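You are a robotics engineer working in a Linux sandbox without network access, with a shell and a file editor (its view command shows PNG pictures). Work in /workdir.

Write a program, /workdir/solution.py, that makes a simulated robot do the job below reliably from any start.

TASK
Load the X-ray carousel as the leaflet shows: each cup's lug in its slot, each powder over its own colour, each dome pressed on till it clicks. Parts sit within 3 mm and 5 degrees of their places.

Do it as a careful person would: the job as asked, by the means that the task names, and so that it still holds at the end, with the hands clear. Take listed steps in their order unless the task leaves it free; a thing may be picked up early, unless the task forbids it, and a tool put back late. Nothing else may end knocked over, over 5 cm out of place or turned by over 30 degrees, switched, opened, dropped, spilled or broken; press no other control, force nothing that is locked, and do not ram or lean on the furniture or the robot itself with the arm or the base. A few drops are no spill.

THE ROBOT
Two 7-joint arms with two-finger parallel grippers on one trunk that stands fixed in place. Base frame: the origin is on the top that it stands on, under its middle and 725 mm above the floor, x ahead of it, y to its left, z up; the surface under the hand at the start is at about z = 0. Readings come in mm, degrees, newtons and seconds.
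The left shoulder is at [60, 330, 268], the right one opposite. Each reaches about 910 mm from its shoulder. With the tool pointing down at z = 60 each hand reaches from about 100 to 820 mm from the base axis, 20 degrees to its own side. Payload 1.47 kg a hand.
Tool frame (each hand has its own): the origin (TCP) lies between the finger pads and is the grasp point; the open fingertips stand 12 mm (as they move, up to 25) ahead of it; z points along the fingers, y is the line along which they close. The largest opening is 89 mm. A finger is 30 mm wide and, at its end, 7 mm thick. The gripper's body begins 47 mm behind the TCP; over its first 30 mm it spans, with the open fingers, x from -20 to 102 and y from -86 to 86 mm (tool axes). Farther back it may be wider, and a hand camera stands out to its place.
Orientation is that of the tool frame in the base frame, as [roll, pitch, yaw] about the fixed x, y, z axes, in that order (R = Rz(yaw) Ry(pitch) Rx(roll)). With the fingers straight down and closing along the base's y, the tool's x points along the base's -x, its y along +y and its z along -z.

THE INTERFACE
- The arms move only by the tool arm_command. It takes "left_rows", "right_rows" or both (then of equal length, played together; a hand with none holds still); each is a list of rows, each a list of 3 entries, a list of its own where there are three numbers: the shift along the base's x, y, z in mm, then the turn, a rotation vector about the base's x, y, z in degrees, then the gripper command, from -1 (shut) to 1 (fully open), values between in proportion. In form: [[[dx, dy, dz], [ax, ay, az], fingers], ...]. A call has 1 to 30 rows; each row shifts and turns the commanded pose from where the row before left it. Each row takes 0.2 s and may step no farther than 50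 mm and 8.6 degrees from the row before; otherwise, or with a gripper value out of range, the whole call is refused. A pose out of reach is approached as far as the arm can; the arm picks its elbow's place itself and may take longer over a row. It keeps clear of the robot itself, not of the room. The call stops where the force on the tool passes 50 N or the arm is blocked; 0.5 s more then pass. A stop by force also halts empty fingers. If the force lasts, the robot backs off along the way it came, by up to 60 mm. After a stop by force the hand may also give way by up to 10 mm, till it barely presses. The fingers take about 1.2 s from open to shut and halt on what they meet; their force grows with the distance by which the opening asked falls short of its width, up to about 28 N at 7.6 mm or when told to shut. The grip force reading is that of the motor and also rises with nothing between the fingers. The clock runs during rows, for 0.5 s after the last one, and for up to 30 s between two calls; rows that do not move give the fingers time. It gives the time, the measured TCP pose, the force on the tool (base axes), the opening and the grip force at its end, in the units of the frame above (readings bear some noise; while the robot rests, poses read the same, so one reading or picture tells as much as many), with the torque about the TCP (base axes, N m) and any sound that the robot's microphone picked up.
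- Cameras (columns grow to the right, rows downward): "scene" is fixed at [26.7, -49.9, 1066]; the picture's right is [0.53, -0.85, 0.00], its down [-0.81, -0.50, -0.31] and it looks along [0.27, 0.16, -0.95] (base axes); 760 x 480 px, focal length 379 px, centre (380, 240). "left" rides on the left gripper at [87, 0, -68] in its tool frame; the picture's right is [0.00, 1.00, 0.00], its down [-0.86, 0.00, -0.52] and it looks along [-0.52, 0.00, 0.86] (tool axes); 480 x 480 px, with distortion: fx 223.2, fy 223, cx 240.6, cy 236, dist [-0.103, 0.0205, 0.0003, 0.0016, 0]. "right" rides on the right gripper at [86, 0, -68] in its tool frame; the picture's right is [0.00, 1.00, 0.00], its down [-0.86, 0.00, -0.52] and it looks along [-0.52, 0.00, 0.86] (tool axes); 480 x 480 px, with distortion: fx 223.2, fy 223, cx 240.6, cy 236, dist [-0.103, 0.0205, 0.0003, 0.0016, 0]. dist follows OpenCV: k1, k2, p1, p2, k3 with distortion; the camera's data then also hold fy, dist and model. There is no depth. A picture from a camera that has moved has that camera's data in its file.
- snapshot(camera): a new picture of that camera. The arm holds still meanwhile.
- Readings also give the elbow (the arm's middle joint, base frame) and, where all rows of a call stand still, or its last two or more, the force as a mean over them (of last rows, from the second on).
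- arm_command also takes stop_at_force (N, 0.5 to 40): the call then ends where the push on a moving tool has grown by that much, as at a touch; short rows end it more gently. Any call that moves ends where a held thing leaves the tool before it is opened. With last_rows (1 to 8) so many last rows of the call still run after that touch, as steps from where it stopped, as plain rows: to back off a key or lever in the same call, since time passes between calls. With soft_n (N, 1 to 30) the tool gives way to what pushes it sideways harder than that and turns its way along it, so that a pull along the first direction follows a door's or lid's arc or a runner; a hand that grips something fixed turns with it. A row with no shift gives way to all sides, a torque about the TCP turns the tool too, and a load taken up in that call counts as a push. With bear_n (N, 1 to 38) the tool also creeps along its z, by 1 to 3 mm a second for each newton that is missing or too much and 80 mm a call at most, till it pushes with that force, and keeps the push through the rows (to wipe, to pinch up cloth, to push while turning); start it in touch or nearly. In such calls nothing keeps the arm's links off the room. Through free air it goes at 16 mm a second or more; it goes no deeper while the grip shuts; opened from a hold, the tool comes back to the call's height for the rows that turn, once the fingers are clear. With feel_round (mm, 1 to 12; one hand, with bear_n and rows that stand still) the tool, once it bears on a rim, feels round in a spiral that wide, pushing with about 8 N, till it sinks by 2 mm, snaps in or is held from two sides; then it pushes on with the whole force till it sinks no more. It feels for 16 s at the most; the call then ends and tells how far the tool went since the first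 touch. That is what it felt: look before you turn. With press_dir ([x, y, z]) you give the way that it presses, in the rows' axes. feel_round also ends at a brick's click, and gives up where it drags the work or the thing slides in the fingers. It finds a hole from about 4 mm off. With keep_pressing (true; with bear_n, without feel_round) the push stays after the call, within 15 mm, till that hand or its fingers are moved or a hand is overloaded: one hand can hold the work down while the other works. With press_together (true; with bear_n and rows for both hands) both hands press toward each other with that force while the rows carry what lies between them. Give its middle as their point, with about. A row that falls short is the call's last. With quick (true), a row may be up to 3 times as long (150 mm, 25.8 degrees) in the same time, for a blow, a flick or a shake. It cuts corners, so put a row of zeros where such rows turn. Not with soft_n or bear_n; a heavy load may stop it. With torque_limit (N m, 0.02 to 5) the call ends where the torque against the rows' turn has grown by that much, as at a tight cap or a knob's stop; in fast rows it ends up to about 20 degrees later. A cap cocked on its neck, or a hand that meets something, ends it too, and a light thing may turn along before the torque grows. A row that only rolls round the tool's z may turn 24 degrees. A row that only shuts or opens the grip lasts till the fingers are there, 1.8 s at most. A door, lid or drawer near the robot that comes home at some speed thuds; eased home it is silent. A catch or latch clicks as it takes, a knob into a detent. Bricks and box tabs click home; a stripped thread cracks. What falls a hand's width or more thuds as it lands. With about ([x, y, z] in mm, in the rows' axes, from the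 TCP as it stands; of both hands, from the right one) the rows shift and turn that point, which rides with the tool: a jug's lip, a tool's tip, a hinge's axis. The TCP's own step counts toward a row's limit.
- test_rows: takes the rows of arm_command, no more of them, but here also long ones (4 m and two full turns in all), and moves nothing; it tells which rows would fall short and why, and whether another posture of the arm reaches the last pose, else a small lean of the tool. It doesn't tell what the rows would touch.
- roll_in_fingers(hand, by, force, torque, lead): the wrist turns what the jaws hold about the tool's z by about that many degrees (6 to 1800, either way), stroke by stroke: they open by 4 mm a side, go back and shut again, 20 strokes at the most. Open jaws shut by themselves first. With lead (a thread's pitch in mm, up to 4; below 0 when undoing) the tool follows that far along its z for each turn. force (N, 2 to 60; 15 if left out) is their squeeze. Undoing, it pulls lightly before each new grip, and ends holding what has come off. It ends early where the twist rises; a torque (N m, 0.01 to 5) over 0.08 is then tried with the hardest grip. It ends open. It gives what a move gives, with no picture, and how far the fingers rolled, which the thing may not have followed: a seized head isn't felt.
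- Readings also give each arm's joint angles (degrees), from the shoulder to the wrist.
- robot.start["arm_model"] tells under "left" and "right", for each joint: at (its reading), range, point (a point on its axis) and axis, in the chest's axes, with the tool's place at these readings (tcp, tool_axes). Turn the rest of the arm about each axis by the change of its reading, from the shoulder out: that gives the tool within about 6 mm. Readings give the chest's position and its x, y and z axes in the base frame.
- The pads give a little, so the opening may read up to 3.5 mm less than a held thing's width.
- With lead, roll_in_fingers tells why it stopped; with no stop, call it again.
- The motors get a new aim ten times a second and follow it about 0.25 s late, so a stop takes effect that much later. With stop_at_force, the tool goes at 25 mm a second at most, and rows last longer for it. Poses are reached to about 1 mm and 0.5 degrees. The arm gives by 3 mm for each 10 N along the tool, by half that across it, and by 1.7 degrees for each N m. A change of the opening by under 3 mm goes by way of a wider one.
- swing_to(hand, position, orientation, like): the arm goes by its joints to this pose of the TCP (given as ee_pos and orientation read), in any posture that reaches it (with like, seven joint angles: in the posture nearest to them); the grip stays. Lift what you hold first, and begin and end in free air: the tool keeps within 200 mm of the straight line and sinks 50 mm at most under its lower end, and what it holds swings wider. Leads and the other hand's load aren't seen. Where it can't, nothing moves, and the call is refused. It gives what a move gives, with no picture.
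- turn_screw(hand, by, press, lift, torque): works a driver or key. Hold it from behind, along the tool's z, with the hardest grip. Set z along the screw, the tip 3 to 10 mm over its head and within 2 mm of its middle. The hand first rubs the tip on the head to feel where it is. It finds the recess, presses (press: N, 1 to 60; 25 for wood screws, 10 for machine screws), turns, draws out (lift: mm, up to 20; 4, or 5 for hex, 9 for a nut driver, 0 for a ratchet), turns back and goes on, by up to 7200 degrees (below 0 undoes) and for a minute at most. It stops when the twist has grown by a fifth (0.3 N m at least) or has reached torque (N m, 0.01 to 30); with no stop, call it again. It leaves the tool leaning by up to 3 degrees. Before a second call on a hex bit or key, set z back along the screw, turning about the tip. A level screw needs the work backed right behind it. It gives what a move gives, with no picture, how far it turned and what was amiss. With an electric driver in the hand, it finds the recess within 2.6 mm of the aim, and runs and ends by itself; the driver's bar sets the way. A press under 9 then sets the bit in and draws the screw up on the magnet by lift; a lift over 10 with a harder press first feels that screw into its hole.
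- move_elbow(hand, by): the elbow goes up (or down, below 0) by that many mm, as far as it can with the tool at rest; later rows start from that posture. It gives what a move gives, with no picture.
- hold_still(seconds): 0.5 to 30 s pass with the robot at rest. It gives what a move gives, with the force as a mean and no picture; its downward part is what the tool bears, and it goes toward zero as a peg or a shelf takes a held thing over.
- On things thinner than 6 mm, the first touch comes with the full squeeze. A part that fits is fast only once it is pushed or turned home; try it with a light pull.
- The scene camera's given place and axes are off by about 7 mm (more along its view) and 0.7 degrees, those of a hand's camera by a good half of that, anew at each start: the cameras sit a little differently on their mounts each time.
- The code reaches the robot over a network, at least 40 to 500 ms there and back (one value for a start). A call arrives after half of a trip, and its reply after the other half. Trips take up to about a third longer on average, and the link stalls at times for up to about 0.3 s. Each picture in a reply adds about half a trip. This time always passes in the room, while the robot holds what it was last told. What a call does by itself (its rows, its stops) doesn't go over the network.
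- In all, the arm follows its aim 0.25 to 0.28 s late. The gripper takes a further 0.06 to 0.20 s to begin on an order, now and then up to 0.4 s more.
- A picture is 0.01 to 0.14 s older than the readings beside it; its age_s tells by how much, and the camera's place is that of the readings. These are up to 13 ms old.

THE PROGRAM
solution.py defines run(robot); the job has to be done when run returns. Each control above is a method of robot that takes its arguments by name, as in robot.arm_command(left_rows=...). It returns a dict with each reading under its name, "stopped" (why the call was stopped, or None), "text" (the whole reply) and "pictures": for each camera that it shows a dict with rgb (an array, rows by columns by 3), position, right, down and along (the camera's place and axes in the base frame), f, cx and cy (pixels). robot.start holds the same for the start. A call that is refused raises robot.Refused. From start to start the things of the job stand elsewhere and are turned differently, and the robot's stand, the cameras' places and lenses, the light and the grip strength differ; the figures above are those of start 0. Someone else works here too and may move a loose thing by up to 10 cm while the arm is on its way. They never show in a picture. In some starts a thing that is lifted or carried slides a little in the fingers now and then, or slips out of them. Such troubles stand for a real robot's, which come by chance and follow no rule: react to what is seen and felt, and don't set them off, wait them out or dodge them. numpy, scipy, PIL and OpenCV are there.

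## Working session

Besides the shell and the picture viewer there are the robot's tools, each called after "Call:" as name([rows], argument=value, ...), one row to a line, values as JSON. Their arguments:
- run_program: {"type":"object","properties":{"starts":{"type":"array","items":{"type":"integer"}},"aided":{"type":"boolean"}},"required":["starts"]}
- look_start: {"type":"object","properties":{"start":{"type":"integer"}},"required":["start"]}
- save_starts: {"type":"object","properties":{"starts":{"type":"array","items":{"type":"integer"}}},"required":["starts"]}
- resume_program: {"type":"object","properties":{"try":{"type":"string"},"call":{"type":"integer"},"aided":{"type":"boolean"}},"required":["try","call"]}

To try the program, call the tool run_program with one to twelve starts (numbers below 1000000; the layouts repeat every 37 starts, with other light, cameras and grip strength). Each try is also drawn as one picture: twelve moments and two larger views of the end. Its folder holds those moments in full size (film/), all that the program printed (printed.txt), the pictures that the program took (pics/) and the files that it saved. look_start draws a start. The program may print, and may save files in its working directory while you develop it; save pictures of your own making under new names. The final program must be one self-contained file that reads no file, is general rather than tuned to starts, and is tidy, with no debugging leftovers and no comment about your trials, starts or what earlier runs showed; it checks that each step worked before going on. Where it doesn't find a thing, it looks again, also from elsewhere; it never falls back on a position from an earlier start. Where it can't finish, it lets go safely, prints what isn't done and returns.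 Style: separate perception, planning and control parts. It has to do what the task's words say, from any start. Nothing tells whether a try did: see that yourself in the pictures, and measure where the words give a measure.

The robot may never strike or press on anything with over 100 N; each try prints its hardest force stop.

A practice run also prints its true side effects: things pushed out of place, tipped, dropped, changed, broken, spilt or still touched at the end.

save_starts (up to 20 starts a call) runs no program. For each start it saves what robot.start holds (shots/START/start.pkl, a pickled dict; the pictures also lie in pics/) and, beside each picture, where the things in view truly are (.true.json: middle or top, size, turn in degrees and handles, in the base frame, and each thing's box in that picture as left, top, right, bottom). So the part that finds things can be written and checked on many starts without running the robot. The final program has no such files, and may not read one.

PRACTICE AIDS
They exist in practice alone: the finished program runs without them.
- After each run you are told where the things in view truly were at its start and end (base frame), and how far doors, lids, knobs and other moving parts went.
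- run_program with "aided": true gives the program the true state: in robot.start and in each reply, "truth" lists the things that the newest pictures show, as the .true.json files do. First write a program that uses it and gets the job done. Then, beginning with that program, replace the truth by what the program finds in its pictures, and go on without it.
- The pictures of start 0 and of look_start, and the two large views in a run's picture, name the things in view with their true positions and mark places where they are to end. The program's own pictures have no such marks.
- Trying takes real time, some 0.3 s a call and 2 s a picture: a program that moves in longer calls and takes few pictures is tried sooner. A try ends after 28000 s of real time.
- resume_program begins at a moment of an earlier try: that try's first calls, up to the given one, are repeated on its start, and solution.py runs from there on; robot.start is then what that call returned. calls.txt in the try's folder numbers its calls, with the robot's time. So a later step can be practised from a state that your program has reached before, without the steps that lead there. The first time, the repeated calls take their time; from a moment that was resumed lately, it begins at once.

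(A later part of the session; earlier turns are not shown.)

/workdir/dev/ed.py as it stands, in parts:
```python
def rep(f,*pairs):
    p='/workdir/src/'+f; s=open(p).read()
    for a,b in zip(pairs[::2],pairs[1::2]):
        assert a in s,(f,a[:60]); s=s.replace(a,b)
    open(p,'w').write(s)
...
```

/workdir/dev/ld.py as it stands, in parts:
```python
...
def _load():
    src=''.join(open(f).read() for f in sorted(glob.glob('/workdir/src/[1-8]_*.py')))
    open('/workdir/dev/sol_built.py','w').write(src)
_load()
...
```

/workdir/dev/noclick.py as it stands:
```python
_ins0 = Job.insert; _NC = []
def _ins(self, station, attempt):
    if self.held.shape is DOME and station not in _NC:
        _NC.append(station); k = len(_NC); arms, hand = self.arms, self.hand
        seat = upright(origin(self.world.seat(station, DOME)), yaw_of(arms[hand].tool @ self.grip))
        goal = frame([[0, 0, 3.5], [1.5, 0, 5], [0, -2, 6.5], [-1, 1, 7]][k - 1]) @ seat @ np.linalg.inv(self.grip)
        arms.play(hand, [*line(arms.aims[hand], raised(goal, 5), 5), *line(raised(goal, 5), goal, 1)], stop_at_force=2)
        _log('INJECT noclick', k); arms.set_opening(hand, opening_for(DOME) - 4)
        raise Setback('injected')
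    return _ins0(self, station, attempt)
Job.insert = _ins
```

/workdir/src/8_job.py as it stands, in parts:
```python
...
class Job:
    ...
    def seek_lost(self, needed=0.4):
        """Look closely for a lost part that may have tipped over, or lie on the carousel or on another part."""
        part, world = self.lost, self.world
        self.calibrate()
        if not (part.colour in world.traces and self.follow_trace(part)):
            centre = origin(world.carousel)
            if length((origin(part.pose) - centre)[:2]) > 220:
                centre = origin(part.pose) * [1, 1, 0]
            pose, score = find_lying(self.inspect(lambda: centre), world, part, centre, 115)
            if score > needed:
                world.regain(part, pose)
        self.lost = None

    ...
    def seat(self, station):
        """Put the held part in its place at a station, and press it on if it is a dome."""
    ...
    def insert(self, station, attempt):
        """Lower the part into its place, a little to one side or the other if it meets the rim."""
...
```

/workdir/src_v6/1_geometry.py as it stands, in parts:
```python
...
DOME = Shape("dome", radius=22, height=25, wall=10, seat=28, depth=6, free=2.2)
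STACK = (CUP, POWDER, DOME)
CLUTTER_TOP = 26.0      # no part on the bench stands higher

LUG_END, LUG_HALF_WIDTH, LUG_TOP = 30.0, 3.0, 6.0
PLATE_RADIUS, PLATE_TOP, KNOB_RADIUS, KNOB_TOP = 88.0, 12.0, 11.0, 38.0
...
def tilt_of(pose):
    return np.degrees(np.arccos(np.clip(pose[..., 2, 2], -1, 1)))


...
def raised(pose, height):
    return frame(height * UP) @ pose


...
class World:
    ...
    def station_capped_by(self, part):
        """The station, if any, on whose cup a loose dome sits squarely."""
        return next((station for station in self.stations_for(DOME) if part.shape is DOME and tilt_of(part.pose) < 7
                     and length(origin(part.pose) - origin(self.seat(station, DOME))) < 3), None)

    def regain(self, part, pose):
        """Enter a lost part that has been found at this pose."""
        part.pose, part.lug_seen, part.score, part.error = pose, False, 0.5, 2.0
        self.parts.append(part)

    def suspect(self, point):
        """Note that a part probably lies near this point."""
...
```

```bash
cd /workdir; for s in 322 358 361; do echo == $s; grep -E "INJECT|LYING|SETBACK|reach_for ==|touch_down|insert ->|HEARD" runs/035_start$s/log.txt | awk '/INJECT/{f=1} f' | cut -c1-210 | head -60; done
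```

```text
== 322
INJECT noclick 1
SETBACK in seat injected
LYING 3 dome [ 267.6 -224.2   29.3] yaw 0.3 tilt 7.1 score 0.34 | TRUE sample dome err [-1.4  0.8  0.3] yaw 75.0 tilt 0
reach_for =========== right dome [ 274.4 -444.     0. ] yaw 0.0 tilt 0.0 real 417 | d[298,-77]e2s9 d[274,-444]e2s9 c[51,239]e33s2L d[254,-565]e1s9
INJECT noclick 2
SETBACK in seat injected
LYING 3 dome [ 282.4 -298.4   28.7] yaw 0.2 tilt 5.4 score 0.40 | TRUE yellow powder sample err [-0.6 -0.4 -0.3] yaw 172.0 tilt 0
reach_for =========== right dome [297.8 -76.6   0. ] yaw 0.0 tilt 0.0 real 458 | d[298,-77]e1s9 c[51,239]e33s2L d[255,-565]e1s9
   #327 t542.4 arm_c r n16 {'stop_at_force': 3} [ 269.1 -224.7   70.4] [180.   0.  96.] F [ 0.3 -0.1 -0.5] gap 43.8 J [ 32 -32  -8 175  -7  37 -65] STOP stopped in row 6 (right hand): the force on the tool chan
  touch_down -> off [ 0.9  0.6 17.5]
  insert -> True
reach_for =========== right dome [ 254.8 -564.6    0. ] yaw 0.0 tilt 0.0 real 481 | c[51,239]e33s2L d[255,-565]e1s9
   #346 t569.2 arm_c r n16 {'stop_at_force': 3} [ 283.  -298.8   70.4] [-179.9   -0.2    5.7] F [-0.8  0.1  1.3] gap 44.2 J [  3 -35   7 177   7  38  -2] STOP stopped in row 6 (right hand): the force on the too
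  touch_down -> off [ 0.3  0.1 16.4]
  insert -> True
SETBACK in travel the left hand has no free way
LYING 3 dome [ 268.5 -226.    44.8] yaw 0.0 tilt 1.0 score 0.43 | TRUE sample dome err [-0.5 -1.   0.8] yaw -63.0 tilt 1
reach_for =========== left dome [ 268.5 -226.    44.8] yaw 0.0 tilt 1.0 real 584 | c[51,239]e33s2L d[301,460]e34s2 d[268,-226,45]e2s5
  touch_down -> off [0.2 0.3 2.3]
reach_for =========== left dome [225.2 -99.7   0. ] yaw -0.1 tilt 0.0 real 606 | c[51,239]e33s2L d[301,460]e34s2 d[225,-100]e5s5
INJECT noclick 3
SETBACK in seat injected
LYING 3 dome [ 282.9 -299.2   44.1] yaw 0.2 tilt 5.0 score 0.35 | TRUE sample dome err [-0.1 -0.2 -0.9] yaw -171.0 tilt 0
LYING 3 dome [ 194.5 -239.6   29.2] yaw -0.4 tilt 8.1 score 0.30 | TRUE sample dome err [-0.5 -0.6  0.2] yaw -63.0 tilt 0
reach_for =========== left dome [ 194.5 -239.6   29.2] yaw -0.4 tilt 8.1 real 726 | c[51,239]e33s2L d[301,460]e34s2 d[194,-240,29]e2s5
  touch_down -> off [0.2 0.  4.6]
reach_for =========== right dome [ 225.2 -100.2    0. ] yaw 15.2 tilt 0.0 real 753 | c[51,239]e33s2L d[301,460]e34s2 d[225,-100]e5s5
   #515 t851.2 arm_c r n16 {'stop_at_force': 3} [ 193.6 -240.8   55.2] [-179.9   11.9   36. ] F [-0.4 -0.2  1.2] gap 43.6 J [ 27 -38  11 179   8  51  -8] STOP stopped in row 15 (right hand): the force on the to
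  touch_down -> off [ 0.4 -0.6  0. ]
  insert -> True
reach_for =========== right dome [-269.8 -442.1    0. ] yaw 0.0 tilt 0.0 real 797 | c[51,239]e33s2L d[300,459]e34s2 d[-270,-442]e38s2
SETBACK in reach_for a dome is not where it was seen
LYING 3 dome [ 282.1 -298.6   44.7] yaw 0.1 tilt 5.4 score 0.24 | TRUE sample dome err [-0.9  0.4 -0.3] yaw -171.0 tilt 0
LYING 3 dome [ 283.5 -299.2   43.1] yaw 0.1 tilt 1.4 score 0.32 | TRUE sample dome err [ 0.5 -0.2 -1.9] yaw -171.0 tilt 0
reach_for =========== right dome [ 283.5 -299.2   43.1] yaw 0.1 tilt 1.4 real 944 | c[51,239]e33s2L d[300,459]e34s2 d[284,-299,43]e2s5
  touch_down -> off [0.4 0.3 3.4]
reach_for =========== right dome [225.3 -99.7   0. ] yaw 14.7 tilt 0.0 real 978 | c[51,239]e33s2L d[300,459]e34s2 d[225,-100]e5s5
INJECT noclick 4
SETBACK in seat injected
LYING 3 dome [ 209.2 -313.    29.1] yaw -0.0 tilt 5.0 score 0.46 | TRUE sample dome err [ 0.2 -0.   0.1] yaw -163.0 tilt 0
reach_for =========== right dome [ 209.2 -313.    29.1] yaw -0.0 tilt 5.0 real 1023 | c[51,239]e33s2L d[300,459]e34s2 d[209,-313,29]e2s5
   #652 t1100.9 arm_c r n5 {'bear_n': 8} [ 210.7 -311.2   56.6] [175.3  14.1 -31.1] F [-2.8  0.9  6.6] gap 44.1 J [  5 -37  -4 179   2  53  32]  HEARD snap HELD d[-1.5  0.2  0.9] yaw -162 tilt 0
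== 358
INJECT noclick 1
SETBACK in seat injected
LYING 3 dome [339.4 277.1  28.8] yaw -0.0 tilt 1.4 score 0.42 | TRUE blue powder sample err [ 0.4  0.1 -0.2] yaw -80.0 tilt 0
reach_for =========== left dome [339.4 277.1  28.8] yaw -0.0 tilt 1.4 real 320 | d[153,412]e4s9 d[136,240]e1s9 d[168,20]e2s8 d[61,35]e19s3 d[339,277,29]e2s5
   #214 t339.9 arm_c l n5 {'bear_n': 8} [339.5 276.4  53.6] [ 179.8   -1.5 -140. ] F [-1.8  1.2  7. ] gap 44.0 J [  24  -14  -15  165   -6   30 -126]  HEARD snap HELD d[0.1 0.  0.1] yaw -92 tilt 0
reach_for =========== left dome [168.2  19.8   0. ] yaw 0.0 tilt 0.0 real 338 | d[153,412]e4s9 d[136,240]e1s9 d[168,20]e2s8 d[61,35]e19s3
INJECT noclick 2
SETBACK in seat injected
LYING 3 dome [250.8 220.1  29.1] yaw 0.3 tilt 5.8 score 0.35 | TRUE sample dome err [-0.2  1.1  0.1] yaw 126.0 tilt 0
reach_for =========== left dome [153.3 411.5   0. ] yaw 0.0 tilt 0.0 real 379 | d[153,411]e4s9 d[141,243]e2s9 d[61,35]e19s3
INJECT noclick 3
SETBACK in seat injected
LYING 3 dome [249.8 219.2  27.7] yaw -0.1 tilt 5.1 score 0.51 | TRUE green powder sample err [-1.2 -0.8 -1.3] yaw 67.0 tilt 0
reach_for =========== left dome [249.8 219.2  27.7] yaw -0.1 tilt 5.1 real 425 | d[136,240]e1s9 d[61,35]e19s3 d[250,219,28]e2s5
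   #283 t445.9 arm_c l n5 {'bear_n': 8} [253.3 220.1  53.8] [ 177.5    1.5 -140.5] F [-3.1  1.3  6.3] gap 44.0 J [ 40 -29 -13 176 -15  35 -99]  HEARD snap HELD d[ 0.4  0.  -1.2] yaw 126 tilt 0
reach_for =========== left dome [135.7 239.6   0. ] yaw 0.0 tilt 0.0 real 439 | d[136,240]e1s9 d[61,35]e19s3
   #301 t468.5 arm_c l n16 {'stop_at_force': 3} [266.2 291.4  74.7] [-179.9   23.8  -57. ] F [-0.6  0.8 -0.2] gap 43.3 J [ 28 -19  -5 163 -18  57 -21] STOP stopped in row 6 (left hand): the force on the tool ch
  touch_down -> off [ 0.3 -0.3 17.5]
  insert -> True
reach_for =========== left dome [60.9 34.9  0. ] yaw 0.0 tilt 0.0 real 459 | d[61,35]e19s3
SETBACK in reach_for a dome is not where it was seen
LYING 3 dome [265.5 293.3  44. ] yaw 0.0 tilt 2.2 score 0.39 | TRUE sample dome err [ 0.5 -0.7  1. ] yaw -46.0 tilt 3
reach_for =========== left dome [265.5 293.3  44. ] yaw 0.0 tilt 2.2 real 528 | bp[644,743]e30s2 d[266,293,44]e2s5
  touch_down -> off [-1.1 -0.3 28.8]
reach_for =========== left dome [324.  424.8   0. ] yaw -0.1 tilt 0.0 real 549 | bp[644,743]e30s2 d[324,425]e5s5
SETBACK in pick the left hand did not get hold of the dome
reach_for =========== left dome [327.9 427.4   0. ] yaw 0.0 tilt 0.0 real 562 | bp[644,743]e30s2 d[328,427]e1s6
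SETBACK in pick the left hand did not get hold of the dome
reach_for =========== left dome [328.3 441.6   0. ] yaw 0.0 tilt 0.0 real 575 | bp[644,743]e30s2 d[328,442]e1s6
SETBACK in pick stopped in row 8 (left hand): the force on the tool changed by as much as was asked
reach_for =========== left dome [319.2 438.8   0. ] yaw 0.0 tilt 0.0 real 588 | bp[644,743]e30s2 d[319,439]e1s6
SETBACK in pick stopped in row 3 (left hand): the force on the tool changed by as much as was asked
SETBACK in recover stopped in row 3 (left hand): the held thing left the tool
reach_for =========== left dome [311.4 423.6   0. ] yaw 0.0 tilt 0.0 real 602 | bp[644,743]e30s2 d[311,424]e1s5
SETBACK in pick stopped in row 3 (left hand): the force on the tool changed by as much as was asked
SETBACK in recover stopped in row 3 (left hand): the held thing left the tool
reach_for =========== left dome [309.8 403.5   0. ] yaw 0.0 tilt 0.0 real 616 | bp[644,743]e30s2 d[310,404]e2s5
SETBACK in reach_for a dome is not where it was seen
reach_for =========== left dome [296.5 436.6   0. ] yaw 0.0 tilt 0.0 real 624 | bp[644,743]e30s2 d[296,437]e1s5
SETBACK in reach_for a dome is not where it was seen
reach_for =========== left dome [315.2 455.8   0. ] yaw 0.0 tilt 0.0 real 631 | bp[644,743]e30s2 d[315,456]e1s4
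SETBACK in reach_for a dome is not where it was seen
reach_for =========== left dome [311.4 401.8   0. ] yaw 0.0 tilt 0.0 real 639 | bp[644,743]e30s2 d[311,402]e2s5
SETBACK in reach_for a dome is not where it was seen
reach_for =========== left dome [290.1 435.8   0. ] yaw 0.0 tilt 0.0 real 645 | bp[644,743]e30s2 d[290,436]e1s5
SETBACK in reach_for a dome is not where it was seen
reach_for =========== left dome [310.3 407.5   0. ] yaw 0.0 tilt 0.0 real 652 | bp[644,743]e30s2 d[310,408]e1s6
SETBACK in reach_for a dome is not where it was seen
reach_for =========== left dome [293.9 437.8   0. ] yaw 0.0 tilt 0.0 real 661 | bp[644,743]e30s2 d[294,438]e1s4
SETBACK in reach_for a dome is not where it was seen
reach_for =========== left dome [315.2 455.8   0. ] yaw 0.0 tilt 0.0 real 668 | bp[644,743]e30s2 d[315,456]e1s4
SETBACK in reach_for a dome is not where it was seen
reach_for =========== left dome [311.6 399.7   0. ] yaw 0.0 tilt 0.0 real 677 | bp[644,743]e30s2 d[312,400]e2s6
SETBACK in reach_for a dome is not where it was seen
reach_for =========== left dome [298.3 436.    0. ] yaw 0.0 tilt 0.0 real 683 | bp[644,743]e30s2 d[298,436]e1s4
SETBACK in reach_for a dome is not where it was seen
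reach_for =========== left dome [321.4 403.7   0. ] yaw 0.0 tilt 0.0 real 691 | bp[644,743]e30s2 d[321,404]e1s5
SETBACK in reach_for a dome is not where it was seen
reach_for =========== left dome [292.3 428.7   0. ] yaw 0.0 tilt 0.0 real 697 | bp[644,743]e30s2 d[292,429]e1s4
SETBACK in seat the dome no longer sits well in the fingers
== 361
INJECT noclick 1
SETBACK in seat injected
LYING 3 dome [ 213.3 -102.    29. ] yaw 0.0 tilt 2.0 score 0.35 | TRUE blue powder sample err [ 0.3 -0.   0. ] yaw -41.0 tilt 0
reach_for =========== right dome [ 469.4 -160.2    0. ] yaw 0.0 tilt 0.0 real 401 | d[469,-160]e3s9 d[422,117]e2s9 c[775,562]e35s2 d[314,475]e1s9
SETBACK in travel stopped in row 7 (right hand): the held thing left the tool
LYING 3 dome [ 213.3 -102.7   28.8] yaw -0.1 tilt 5.1 score 0.39 | TRUE blue powder sample err [ 0.3 -0.7 -0.2] yaw -41.0 tilt 0
reach_for =========== right dome [422.  116.8   0. ] yaw 0.0 tilt 0.0 real 441 | d[422,117]e2s9 c[775,562]e35s2 d[314,475]e1s9
   #326 t512.3 arm_c r n16 {'stop_at_force': 3} [ 215.3 -102.1   70.3] [179.9   0.2  -1.9] F [-0.9 -1.1  0.7] gap 43.9 J [ 37 -22  22 167  14  34  48] STOP stopped in row 6 (right hand): the force on the tool c
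  touch_down -> off [ 0.7 -0.2 16.6]
  insert -> True
reach_for =========== left dome [313.9 475.5   0. ] yaw 0.0 tilt 0.0 real 463 | c[775,562]e35s2 d[314,475]e1s9
SETBACK in seat the dome no longer sits well in the fingers
  touch_down -> off [-0.5  0.   5.1]
reach_for =========== left dome [226.9  74.3   0. ] yaw 0.0 tilt 0.0 real 497 | c[775,562]e35s2 d[227,74]e1s9
INJECT noclick 2
SETBACK in seat injected
LYING 3 dome [185.5 -32.8  28.9] yaw -0.1 tilt 3.2 score 0.51 | TRUE sample dome err [ 0.5  0.2 -0.1] yaw -12.0 tilt 0
reach_for =========== left dome [185.5 -32.8  28.9] yaw -0.1 tilt 3.2 real 531 | c[775,562]e35s2 d[397,-146]e8s6 d[186,-33,29]e2s5
   #392 t607.7 arm_c l n5 {'bear_n': 8} [186.  -34.4  53.1] [-176.8   -0.2   19.8] F [-1.2  2.5  8.3] gap 44.1 J [ 52   5  18 143  -3  35  93]  HEARD snap HELD d[-0.3 -1.   0.4] yaw -12 tilt 0
reach_for =========== left dome [ 397.4 -146.5    0. ] yaw 0.0 tilt 0.0 real 544 | c[775,562]e35s2 d[397,-146]e8s6
INJECT noclick 3
SETBACK in seat injected
LYING 3 dome [115.9 -60.8  29.1] yaw 0.0 tilt 4.5 score 0.49 | TRUE sample dome err [-0.1  0.2  0.1] yaw 1.0 tilt 0
reach_for =========== left dome [115.9 -60.8  29.1] yaw 0.0 tilt 4.5 real 584 | c[775,562]e35s2 d[116,-61,29]e2s5
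   #428 t663.7 arm_c l n5 {'bear_n': 8} [117.7 -63.1  55.1] [ 177.1   -9.6 -169.9] F [-0.1  2.8  8.9] gap 43.8 J [ 26  11  52 141   1  35 -94]  HEARD snap HELD d[1.1 0.6 0.7] yaw 1 tilt 0
LYING 3 dome [ 212.8 -101.1   44.3] yaw 0.0 tilt 6.7 score 0.31 | TRUE sample dome err [-2.2  0.9 -0.7] yaw 45.0 tilt 0
reach_for =========== right dome [ 212.8 -101.1   44.3] yaw 0.0 tilt 6.7 real 663 | c[775,562]e35s2 d[213,-101,44]e2s5
  touch_down -> off [0.3 0.3 1.6]
reach_for =========== right dome [ 300.4 -174.7   -0. ] yaw -0.1 tilt 0.0 real 688 | c[775,562]e35s2 d[300,-175]e5s5
INJECT noclick 4
SETBACK in seat injected
LYING 3 dome [ 145.3 -131.    29.4] yaw 0.1 tilt 4.5 score 0.45 | TRUE sample dome err [-0.7  0.   0.4] yaw 71.0 tilt 0
reach_for =========== right dome [ 145.3 -131.    29.4] yaw 0.1 tilt 4.5 real 733 | c[775,562]e35s2 d[145,-131,29]e2s5
   #525 t813.0 arm_c r n5 {'bear_n': 8} [ 145.4 -129.7   56.3] [-178.5  -16.4 -170.1] F [-1.1 -1.9  6.7] gap 43.6 J [  60  -20   -3  168   14   45 -144]  HEARD snap HELD d[-0.3  0.   0.5] yaw 71 tilt 0
```

```bash
cd /workdir; cp -r src src_v7; cat > dev/x.py <<'EOF'
import sys; sys.path.insert(0,'/workdir/dev')
from ed import *
rep('1_geometry.py',
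'''if part.shape is DOME and tilt_of(part.pose) < 7
''','''if part.shape is DOME and tilt_of(part.pose) < 11
''',
'''        part.pose, part.lug_seen, part.score, part.error = pose, False, 0.5, 2.0
''','''        part.pose, part.lug_seen, part.score, part.error = pose, False, 0.5, 2.0
        if station := self.station_capped_by(part):
            part.pose = raised(self.seat(station, DOME), CLICK_TRAVEL)
''',
'''CLUTTER_TOP = 26.0      # no part on the bench stands higher
''','''CLUTTER_TOP = 26.0      # no part on the bench stands higher
CLICK_TRAVEL = 1.0      # a dome sits this much higher on its cup before it clicks
''')
rep('8_job.py',
'''            if score > needed:
''','''            if score > (0.25 if part.shape is DOME else needed):    # glass shows faint edges
''')
EOF
python3 dev/x.py; dev/mk.sh dev/noclick.py; grep -h "LYING" runs/0[0-3]*/log.txt | grep -v "^LYING [12] " | awk '{print}' | sed 's/yaw [-0-9.]* //' | cut -c1-150 | grep -v dome | sort -k3,3 | head -70
```

```text
2263 solution.py
long lines: []
LYING 3 blue powder [220.6 259.2  34.2] tilt 32.2 score 0.07 | TRUE red powder sample err [-18.4 -16.8   5.2] yaw 114.0 tilt 0
LYING 3 blue powder [222.1 254.9  34.3] tilt 36.8 score 0.05 | TRUE red powder sample err [-16.9 -21.1   5.3] yaw 114.0 tilt 0
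LYING 3 blue powder [241.1 192.7  35.9] tilt 33.5 score 0.05 | TRUE yellow powder sample err [-4.9 22.7  6.9] yaw -19.0 tilt 0
LYING 3 blue powder [275.1 112.   32.4] tilt 39.3 score 0.06 | TRUE red powder sample err [ 5.1 28.   3.4] yaw -164.0 tilt 0
LYING 3 blue powder [317.  219.2  36.8] tilt 41.9 score 0.02 | TRUE yellow powder sample err [ 18.  -10.8   7.8] yaw 7.0 tilt 0
LYING 3 blue powder [317.1 218.1  36.2] tilt 41.9 score 0.03 | TRUE yellow powder sample err [ 18.1 -11.9   7.2] yaw 7.0 tilt 0
LYING 3 blue powder [317.5 218.2  36.1] tilt 39.7 score 0.03 | TRUE yellow powder sample err [ 18.5 -11.8   7.1] yaw 7.0 tilt 0
LYING 3 blue powder [318.5 217.1  34.8] tilt 38.8 score 0.00 | TRUE yellow powder sample err [ 19.5 -12.9   5.8] yaw 7.0 tilt 0
LYING 3 blue powder [319.  217.9  37. ] tilt 31.1 score 0.04 | TRUE yellow powder sample err [ 20.  -12.1   8. ] yaw 7.0 tilt 0
LYING 3 blue powder [322.1 215.7  35. ] tilt 40.2 score 0.01 | TRUE yellow powder sample err [ 23.1 -14.3   6. ] yaw 7.0 tilt 0
LYING 3 blue powder [325.4 216.6  32.5] tilt 35.8 score 0.02 | TRUE yellow powder sample err [ 26.4 -13.4   3.5] yaw 7.0 tilt 0
LYING 3 blue powder [325.5 216.4  31.8] tilt 34.1 score 0.02 | TRUE yellow powder sample err [ 26.5 -13.6   2.8] yaw 7.0 tilt 0
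LYING 3 blue powder [329.8 198.4  35.7] tilt 34.9 score 0.01 
LYING 3 blue powder [339.5 148.9  43. ] tilt 31.6 score 0.05 | TRUE red powder sample err [ 0.5 14.9 14. ] yaw -35.0 tilt 0
LYING 3 blue powder [339.8 148.4  42.8] tilt 31.3 score 0.04 | TRUE red powder sample err [ 0.8 14.4 13.8] yaw -35.0 tilt 0
LYING 3 blue powder [342.6 149.5  42.3] tilt 33.7 score 0.03 | TRUE red powder sample err [ 3.6 15.5 13.3] yaw -35.0 tilt 0
LYING 3 blue powder [352.1 235.4  29. ] tilt 4.0 score 0.99 | TRUE blue powder sample err [ 0.1 -1.6  0. ] yaw -34.0 tilt 0
LYING 3 blue powder [355.3 159.1  33.1] tilt 40.8 score 0.02 | TRUE red powder sample err [16.3 25.1  4.1] yaw -35.0 tilt 0
LYING 3 blue powder [355.5 160.7  34. ] tilt 40.2 score 0.03 | TRUE red powder sample err [16.5 26.7  5. ] yaw -35.0 tilt 0
LYING 3 blue powder [356.3 159.4  31.9] tilt 31.8 score 0.01 | TRUE red powder sample err [17.3 25.4  2.9] yaw -35.0 tilt 0
LYING 3 blue powder [356.9 157.3  34. ] tilt 35.8 score 0.01 | TRUE red powder sample err [17.9 23.3  5. ] yaw -35.0 tilt 0
LYING 3 blue powder [367.4 215.6  34.2] tilt 37.4 score 0.05 | TRUE yellow powder sample err [ 14.4 -24.4   5.2] yaw 37.0 tilt 0
LYING 3 blue powder [370.3 175.8  25.2] tilt 40.1 score 0.01 | TRUE sample cup err [ 7.7 31.6 13.2] yaw -53.0 tilt 0
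LYING 3 blue powder [372.2 219.8  33.1] tilt 34.7 score 0.05 | TRUE yellow powder sample err [ 19.2 -20.2   4.1] yaw 37.0 tilt 0
LYING 3 blue powder [372.2 220.1  33.2] tilt 34.0 score 0.06 | TRUE yellow powder sample err [ 19.2 -19.9   4.2] yaw 37.0 tilt 0
LYING 3 blue powder [375.3 213.8  24.7] tilt 31.2 score 0.01 | TRUE sample cup err [ 21.8 -25.3  12.7] yaw 83.0 tilt 0
LYING 3 blue powder [375.5 214.1  24.6] tilt 30.5 score 0.03 | TRUE sample cup err [ 23.  -25.   12.6] yaw 82.0 tilt 0
LYING 3 cup [ 269.1 -224.5   10. ] tilt 7.1 score 0.24 | TRUE sample cup err [ -8.1 -59.4  10. ] yaw -45.0 tilt 0
LYING 3 cup [ 284.  -309.3   31.5] tilt 3.0 score 0.17 | TRUE sample cup err [ 2.4 -9.4 19.5] yaw -33.0 tilt 0
LYING 3 cup [ 296.2 -146.2   18. ] tilt 5.1 score 0.14 | TRUE sample cup err [ -6.6 -59.8   6. ] yaw 37.0 tilt 0
LYING 3 cup [ 314.  -154.9   14.7] tilt 8.5 score 0.72 | TRUE sample cup err [-1.9  0.1  3.7] yaw 166.0 tilt 9
LYING 3 cup [ 316.9 -154.9   11.5] tilt 1.0 score 0.71 | TRUE sample cup err [ 0.9 -0.3 -0.5] yaw 172.0 tilt 0
LYING 3 cup [ 455.4 -302.1   32. ] tilt 2.2 score 0.17 | TRUE sample cup err [-4.3 -9.  20. ] yaw -100.0 tilt 0
LYING 3 cup [ 455.6 -277.8   31.2] tilt 23.4 score 0.19 | TRUE sample cup err [-4.1 14.3 19.2] yaw -100.0 tilt 0
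LYING 3 cup [ 457.4 -296.1   29. ] tilt 17.5 score 0.25 | TRUE sample cup err [-2.3 -3.1 17. ] yaw -100.0 tilt 0
LYING 3 cup [ 457.5 -292.6   10.5] tilt 4.2 score 0.14 | TRUE sample cup err [-62.6 -44.2  -1.5] yaw -9.0 tilt 0
LYING 3 cup [ 458.1 -297.1   29. ] tilt 13.6 score 0.24 | TRUE sample cup err [-1.6 -5.1 17. ] yaw -100.0 tilt 0
LYING 3 cup [ 458.8 -293.2   11. ] tilt 7.1 score 0.14 | TRUE sample cup err [-61.2 -44.8  -1. ] yaw -9.0 tilt 0
LYING 3 cup [ 464.9 -185.    31.4] tilt 10.3 score 0.20 | TRUE sample cup err [-10.5   3.9  19.4] yaw 82.0 tilt 0
LYING 3 cup [ 466.1 -183.5   31.6] tilt 10.8 score 0.21 | TRUE sample cup err [-10.3   4.5  19.6] yaw 81.0 tilt 0
LYING 3 cup [ 507.5 -239.6   29.4] tilt 18.9 score 0.17 | TRUE sample cup err [-12.6   8.8  17.4] yaw -9.0 tilt 0
LYING 3 cup [140.7  55.7  30.1] tilt 18.0 score 0.22 | TRUE sample cup err [-4.1  2.7 18.1] yaw -165.0 tilt 0
LYING 3 cup [200.6  97.1  17.5] tilt 5.0 score 0.50 | TRUE sample cup err [-0.4  0.2  6.5] yaw -168.0 tilt 14
LYING 3 cup [219.4 102.3  33. ] tilt 4.5 score 0.15 | TRUE sample cup err [ 5.1  8.3 21. ] yaw 48.0 tilt 0
LYING 3 cup [236.  213.8   9.1] tilt 26.1 score 0.33 | TRUE sample cup err [-0.8 -4.5 13.1] yaw -160.0 tilt 28
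LYING 3 cup [246.3  83.6  18. ] tilt 4.1 score 0.11 | TRUE yellow powder sample err [-69.7 107.6  18. ] yaw 8.0 tilt 0
LYING 3 cup [246.6  79.8  13.9] tilt 12.0 score 0.15 | TRUE sample cup err [-30.6 -39.5  19.9] yaw -19.0 tilt 29
LYING 3 cup [273.7 202.1  18. ] tilt 4.5 score 0.12 | TRUE blue powder sample err [166.7  63.1  18. ] yaw 140.0 tilt 0
LYING 3 cup [274.1  81.1  30.1] tilt 15.3 score 0.19 | TRUE sample cup err [ 4.6 -3.  18.1] yaw -51.0 tilt 0
LYING 3 cup [276.3 158.8  11. ] tilt 1.0 score 0.70 | TRUE sample cup err [-0.6  0.3 -1. ] yaw 39.0 tilt 0
LYING 3 cup [278.3 169.6  33. ] tilt 5.0 score 0.23 | TRUE sample cup err [ 1.4 11.2 21. ] yaw 40.0 tilt 0
LYING 3 cup [279.4 149.9  11. ] tilt 1.4 score 0.69 | TRUE sample cup err [-0.2 -0.9 -1. ] yaw 33.0 tilt 0
LYING 3 cup [288.6 204.2  30. ] tilt 14.7 score 0.19 | TRUE sample cup err [-3.8 -4.  18. ] yaw -147.0 tilt 0
LYING 3 cup [290.2  -2.6  34.5] tilt 1.4 score 0.18 | TRUE sample cup err [ 6.1  8.9 22.5] yaw 61.0 tilt 0
LYING 3 cup [305.2 -82.3  11. ] tilt 3.6 score 0.66 | TRUE sample cup err [-0.9 -1.5 -1. ] yaw 44.0 tilt 0
LYING 3 cup [305.4 299.4  28.9] tilt 17.1 score 0.20 | TRUE sample cup err [-0.8  5.2 16.9] yaw 45.0 tilt 0
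LYING 3 cup [308.6 -76.5  29.1] tilt 13.4 score 0.27 | TRUE sample cup err [ 1.4  4.3 17.1] yaw 45.0 tilt 0
LYING 3 cup [308.9 -77.1  15.7] tilt 16.6 score 0.13 | TRUE sample cup err [-18.9 -50.6  15.7] yaw 38.0 tilt 0
LYING 3 cup [331.4 231.5  30.5] tilt 23.7 score 0.16 | TRUE sample cup err [-0.2  5.2 18.5] yaw 114.0 tilt 0
LYING 3 cup [371.6 506.1  21.7] tilt 15.3 score 0.06 | TRUE sample cup err [-0.3 -2.3 21.7] yaw 172.0 tilt 0
LYING 3 cup [374.3 314.4  23.5] tilt 3.6 score 0.13 | TRUE sample cup err [-2.4  4.1 23.5] yaw 115.0 tilt 0
LYING 3 cup [379.5 231.4  32. ] tilt 12.4 score 0.15 | TRUE sample cup err [ 0.4  1.4 20. ] yaw 91.0 tilt 0
LYING 3 cup [381.1 233.   31.6] tilt 18.1 score 0.18 | TRUE sample cup err [ 0.1  5.  19.6] yaw 90.0 tilt 0
LYING 3 cup [439.9 192.4  31.6] tilt 18.2 score 0.18 | TRUE sample cup err [ 0.6  5.4 19.6] yaw 94.0 tilt 0
LYING 3 cup [440.  191.9  30.1] tilt 15.1 score 0.22 | TRUE sample cup err [ 0.7  4.9 18.1] yaw 94.0 tilt 0
LYING 3 cup [490.8  31.3  19.4] tilt 31.8 score 0.13 | TRUE sample cup err [ 5.  -9.6 19.4] yaw 164.0 tilt 0
LYING 3 green powder [277.8 162.9  29. ] tilt 2.2 score 0.99 | TRUE green powder sample err [ 0.8 -0.1  0. ] yaw -170.0 tilt 0
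LYING 3 green powder [392.3 204.2  33.7] tilt 39.5 score 0.00 | TRUE red powder sample err [ 13.3 -25.8   4.7] yaw -63.0 tilt 0
LYING 3 red powder [347.4  40.3  11.6] tilt 7.1 score 0.23 | TRUE red powder sample err [-2.6 -0.7 11.6] yaw -173.0 tilt 0
LYING 3 red powder [352.4 162.8  29. ] tilt 2.8 score 1.02 | TRUE red powder sample err [0.4 0.8 0. ] yaw -27.0 tilt 0
```

```bash
cd /workdir; grep -H "LYING 3 dome" runs/0[0-3]*/log.txt | grep -v "^runs/035" | sed 's/yaw [-0-9.]* //; s/log.txt:LYING 3 dome//; s/runs.//' | cut -c1-150 | awk '{for(i=1;i<=NF;i++) if($i=="score") print $(i+1), $0}' | sort -n | tail -32
```

```text
0.11 017_start174/ [ 186.4 -280.9   26.3] tilt 30.3 score 0.11 | TRUE blue powder sample err [-21.6  33.1  -2.7] yaw 162.0 tilt 0
0.11 025_start277/ [343.6 170.9  41.2] tilt 34.9 score 0.11 | TRUE sample dome err [16.6 -5.1 13.2] yaw 15.0 tilt 0
0.11 025_start277/ [476.4 287.4  13.1] tilt 29.0 score 0.11 | TRUE sample dome err [-7.6 -3.6 13.1] yaw 122.0 tilt 0
0.12 014_start15/ [320.  139.3  21.8] tilt 27.2 score 0.12 | TRUE red powder sample err [-33.  -22.7  -7.2] yaw -43.0 tilt 0
0.12 017_start152/ [ 515.2 -244.3   31. ] tilt 33.4 score 0.12 | TRUE blue powder sample err [-3.8  3.7  2. ] yaw 45.0 tilt 0
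0.13 017_start150/ [256.5 -41.2  34. ] tilt 7.1 score 0.13 | TRUE yellow powder sample err [-5.5 -1.2  5. ] yaw 14.0 tilt 0
0.13 017_start152/ [ 514.9 -244.7   30.4] tilt 32.5 score 0.13 | TRUE blue powder sample err [-4.1  3.3  1.4] yaw 45.0 tilt 0
0.14 014_start7/ [ 316.2 -249.4    7.2] tilt 17.5 score 0.14 | TRUE sample cup err [-44.3 -35.4  -4.8] yaw -98.0 tilt 0
0.14 017_start150/ [256.3 -40.4  33. ] tilt 8.1 score 0.14 | TRUE yellow powder sample err [-5.7 -0.4  4. ] yaw 14.0 tilt 0
0.14 017_start168/ [216.   97.5  33.4] tilt 11.7 score 0.14 | TRUE blue powder sample err [3.  3.5 4.4] yaw 18.0 tilt 0
0.15 014_start15/ [269.5 157.   32.8] tilt 39.8 score 0.15 | TRUE yellow powder sample err [ -8.5 -81.    3.8] yaw 41.0 tilt 0
0.16 014_start15/ [272.  159.5  30.9] tilt 37.1 score 0.16 | TRUE yellow powder sample err [ -6.  -78.5   1.9] yaw 41.0 tilt 0
0.16 014_start15/ [272.  159.8  31.1] tilt 37.1 score 0.16 | TRUE yellow powder sample err [ -6.  -78.2   2.1] yaw 41.0 tilt 0
0.16 014_start15/ [272.7 160.8  31. ] tilt 31.1 score 0.16 | TRUE yellow powder sample err [ -5.3 -77.2   2. ] yaw 41.0 tilt 0
0.16 014_start15/ [281.4 180.5  32.9] tilt 30.6 score 0.16 | TRUE yellow powder sample err [  3.4 -57.5   3.9] yaw 41.0 tilt 0
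0.16 014_start15/ [281.5 180.2  31.5] tilt 32.4 score 0.16 | TRUE yellow powder sample err [  3.5 -57.8   2.5] yaw 41.0 tilt 0
0.16 014_start15/ [281.6 179.9  31.9] tilt 32.4 score 0.16 | TRUE yellow powder sample err [  3.6 -58.1   2.9] yaw 41.0 tilt 0
0.16 014_start15/ [281.7 180.5  32.1] tilt 30.6 score 0.16 | TRUE yellow powder sample err [  3.7 -57.5   3.1] yaw 41.0 tilt 0
0.17 014_start15/ [271.9 159.9  30.4] tilt 36.6 score 0.17 | TRUE yellow powder sample err [ -6.1 -78.1   1.4] yaw 41.0 tilt 0
0.17 014_start15/ [272.  160.3  30.3] tilt 34.2 score 0.17 | TRUE yellow powder sample err [ -6.  -77.7   1.3] yaw 41.0 tilt 0
0.17 014_start15/ [272.4 159.4  30.6] tilt 36.6 score 0.17 | TRUE yellow powder sample err [ -5.6 -78.6   1.6] yaw 41.0 tilt 0
0.17 014_start15/ [272.4 159.6  29.9] tilt 33.3 score 0.17 | TRUE yellow powder sample err [ -5.6 -78.4   0.9] yaw 41.0 tilt 0
0.17 014_start15/ [280.7 180.5  31.4] tilt 30.8 score 0.17 | TRUE yellow powder sample err [  2.7 -57.5   2.4] yaw 41.0 tilt 0
0.17 014_start15/ [281.4 180.1  32.2] tilt 31.2 score 0.17 | TRUE yellow powder sample err [  3.4 -57.9   3.2] yaw 41.0 tilt 0
0.17 017_start152/ [ 523.3 -246.2   32. ] tilt 15.6 score 0.17 | TRUE blue powder sample err [4.3 1.8 3. ] yaw 45.0 tilt 0
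0.17 017_start152/ [ 523.9 -246.2   32. ] tilt 15.3 score 0.17 | TRUE blue powder sample err [4.9 1.8 3. ] yaw 45.0 tilt 0
0.18 014_start15/ [272.5 159.8  30.1] tilt 35.2 score 0.18 | TRUE yellow powder sample err [ -5.5 -78.2   1.1] yaw 41.0 tilt 0
0.18 017_start152/ [ 523.7 -246.2   32. ] tilt 15.2 score 0.18 | TRUE blue powder sample err [4.7 1.8 3. ] yaw 45.0 tilt 0
0.18 017_start152/ [ 523.7 -246.6   32.6] tilt 13.4 score 0.18 | TRUE blue powder sample err [4.7 2.4 3.6] yaw 45.0 tilt 0
0.40 014_start15/ [276.4 162.8  29.6] tilt 8.9 score 0.40 | TRUE sample dome err [-0.6 -0.2  1.6] yaw -130.0 tilt 0
0.40 014_start15/ [277.7 161.7  29.7] tilt 8.9 score 0.40 | TRUE sample dome err [-0.3 -1.3  1.7] yaw -129.0 tilt 0
0.50 014_start7/ [ 374.8 -110.3   30. ] tilt 3.6 score 0.50 | TRUE sample dome err [-1.2  0.7  1. ] yaw 81.0 tilt 0
```

Call:
run_program(starts=[358,322,361], aided=true)

```text
start 358: the program ran to its end; ended at 524 s after 325 calls; force stops 0; side effects: none; picture: runs/036_start358/film.png
truly, at the start (base frame, mm): sample carousel middle [315.0, 200.0, 19.0], turned -90.0 degrees; sample cup middle [336.0, 619.0, 11.0], turned 104.0 degrees; blue powder sample middle [442.0, 278.0, 7.0], turned -82.0 degrees; sample cup middle [346.0, 372.0, 11.0], turned -47.0 degrees; red powder sample middle [463.0, 165.0, 7.0], turned -123.0 degrees; sample cup middle [462.0, 621.0, 11.0], turned -61.0 degrees; green powder sample middle [400.0, 71.0, 7.0], turned 65.0 degrees; sample cup middle [93.0, 485.0, 11.0], turned -172.0 degrees; yellow powder sample middle [277.0, 73.0, 7.0], turned -170.0 degrees; sample dome middle [455.0, 451.0, 12.0], turned -96.0 degrees; sample dome middle [153.0, 412.0, 12.0], turned 82.0 degrees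; sample dome middle [168.0, 20.0, 12.0], turned 126.0 degrees; sample dome middle [136.0, 240.0, 12.0], turned -49.0 degrees; leaflet middle [626.0, 126.0, 133.0], turned -97.0 degrees
truly, at the end (base frame, mm): sample carousel middle [315.0, 200.0, 19.0], turned -89.0 degrees; sample cup middle [355.0, 240.0, 23.0], turned 48.0 degrees; blue powder sample middle [353.0, 237.0, 36.0], turned -86.0 degrees; sample cup middle [356.0, 160.0, 23.0], turned -45.0 degrees; red powder sample middle [353.0, 163.0, 36.0], turned -128.0 degrees; sample cup middle [275.0, 159.0, 23.0], turned -135.0 degrees; green powder sample middle [278.0, 161.0, 36.0], turned 59.0 degrees; sample cup middle [275.0, 239.0, 23.0], turned 136.0 degrees; yellow powder sample middle [277.0, 236.0, 36.0], turned -175.0 degrees; sample dome middle [353.0, 237.0, 40.0], turned -106.0 degrees; sample dome middle [278.0, 236.0, 40.0], turned 56.0 degrees; sample dome middle [278.0, 161.0, 40.0], turned 140.0 degrees; sample dome middle [353.0, 163.0, 40.0], turned -43.0 degrees
Setback: injected.
Setback: injected.
Setback: injected.
Setback: injected.
The carousel is loaded.

start 322: the program ran to its end; ended at 714 s after 422 calls; force stops 0; side effects: none; picture: runs/036_start322/film.png
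truly, at the start (base frame, mm): sample carousel middle [239.0, -269.0, 19.0], turned 101.0 degrees; sample cup middle [227.0, -77.0, 11.0], turned -74.0 degrees; blue powder sample middle [191.0, -506.0, 7.0], turned 156.0 degrees; sample cup middle [470.0, 96.0, 11.0], turned 87.0 degrees; red powder sample middle [59.0, -712.0, 7.0], turned 68.0 degrees; sample cup middle [101.0, 167.0, 11.0], turned 155.0 degrees; green powder sample middle [346.0, -487.0, 7.0], turned 70.0 degrees; sample cup middle [80.0, -138.0, 11.0], turned -94.0 degrees; yellow powder sample middle [74.0, -582.0, 7.0], turned 147.0 degrees; sample dome middle [156.0, -40.0, 12.0], turned 79.0 degrees; sample dome middle [298.0, -76.0, 12.0], turned -8.0 degrees; sample dome middle [255.0, -565.0, 12.0], turned -157.0 degrees; sample dome middle [275.0, -444.0, 12.0], turned -10.0 degrees; leaflet middle [485.0, -295.0, 133.0], turned -89.0 degrees; box of nitrile gloves middle [600.0, 180.0, 33.0], turned -86.0 degrees
truly, at the end (base frame, mm): sample carousel middle [238.0, -269.0, 19.0], turned 101.0 degrees; sample cup middle [286.0, -300.0, 23.0], turned -34.0 degrees; blue powder sample middle [209.0, -313.0, 36.0], turned 153.0 degrees; sample cup middle [270.0, -221.0, 23.0], turned 56.0 degrees; red powder sample middle [194.0, -239.0, 36.0], turned 104.0 degrees; sample cup middle [191.0, -237.0, 23.0], turned 147.0 degrees; green powder sample middle [267.0, -224.0, 36.0], turned 85.0 degrees; sample cup middle [207.0, -316.0, 23.0], turned -123.0 degrees; yellow powder sample middle [283.0, -297.0, 36.0], turned 142.0 degrees; sample dome middle [194.0, -239.0, 40.0], turned 166.0 degrees; sample dome middle [267.0, -224.0, 40.0], turned -56.0 degrees; sample dome middle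 [209.0, -313.0, 40.0], turned -162.0 degrees; sample dome middle [282.0, -298.0, 40.0], turned -23.0 degrees; box of nitrile gloves middle [600.0, 180.0, 33.0], turned -86.0 degrees
Setback: the right hand did not get hold of the cup.
Setback: injected.
Setback: injected.
Setback: injected.
Setback: injected.
The carousel is loaded.

start 361: the program ran to its end; ended at 589 s after 368 calls; force stops 0; side effects: none; picture: runs/036_start361/film.png
truly, at the start (base frame, mm): sample carousel middle [258.0, -57.0, 19.0], turned -164.0 degrees; sample cup middle [201.0, 195.0, 11.0], turned 36.0 degrees; blue powder sample middle [403.0, -268.0, 7.0], turned -39.0 degrees; sample cup middle [467.0, 43.0, 11.0], turned 169.0 degrees; red powder sample middle [301.0, -240.0, 7.0], turned -169.0 degrees; sample cup middle [232.0, 436.0, 11.0], turned 93.0 degrees; green powder sample middle [400.0, -371.0, 7.0], turned -120.0 degrees; sample cup middle [419.0, 388.0, 11.0], turned 161.0 degrees; yellow powder sample middle [270.0, 103.0, 7.0], turned 0.0 degrees; sample dome middle [314.0, 476.0, 12.0], turned 14.0 degrees; sample dome middle [422.0, 118.0, 12.0], turned 36.0 degrees; sample dome middle [465.0, -170.0, 12.0], turned 7.0 degrees; sample dome middle [276.0, -390.0, 12.0], turned 30.0 degrees; leaflet middle [635.0, 4.0, 133.0], turned -94.0 degrees
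truly, at the end (base frame, mm): sample carousel middle [258.0, -57.0, 19.0], turned -163.0 degrees; sample cup middle [285.0, -7.0, 23.0], turned 62.0 degrees; blue powder sample middle [305.0, -82.0, 36.0], turned -37.0 degrees; sample cup middle [208.0, -31.0, 23.0], turned 153.0 degrees; red powder sample middle [233.0, -103.0, 36.0], turned -167.0 degrees; sample cup middle [231.0, -107.0, 23.0], turned -118.0 degrees; green powder sample middle [212.0, -33.0, 36.0], turned -99.0 degrees; sample cup middle [308.0, -84.0, 23.0], turned -28.0 degrees; yellow powder sample middle [283.0, -11.0, 36.0], turned 1.0 degrees; sample dome middle [211.0, -33.0, 40.0], turned -7.0 degrees; sample dome middle [283.0, -11.0, 40.0], turned 36.0 degrees; sample dome middle [305.0, -82.0, 40.0], turned 13.0 degrees; sample dome middle [233.0, -104.0, 40.0], turned 21.0 degrees
Setback: injected.
Setback: the right hand did not get hold of the dome.
Setback: injected.
Setback: injected.
Setback: injected.
The carousel is loaded.
```

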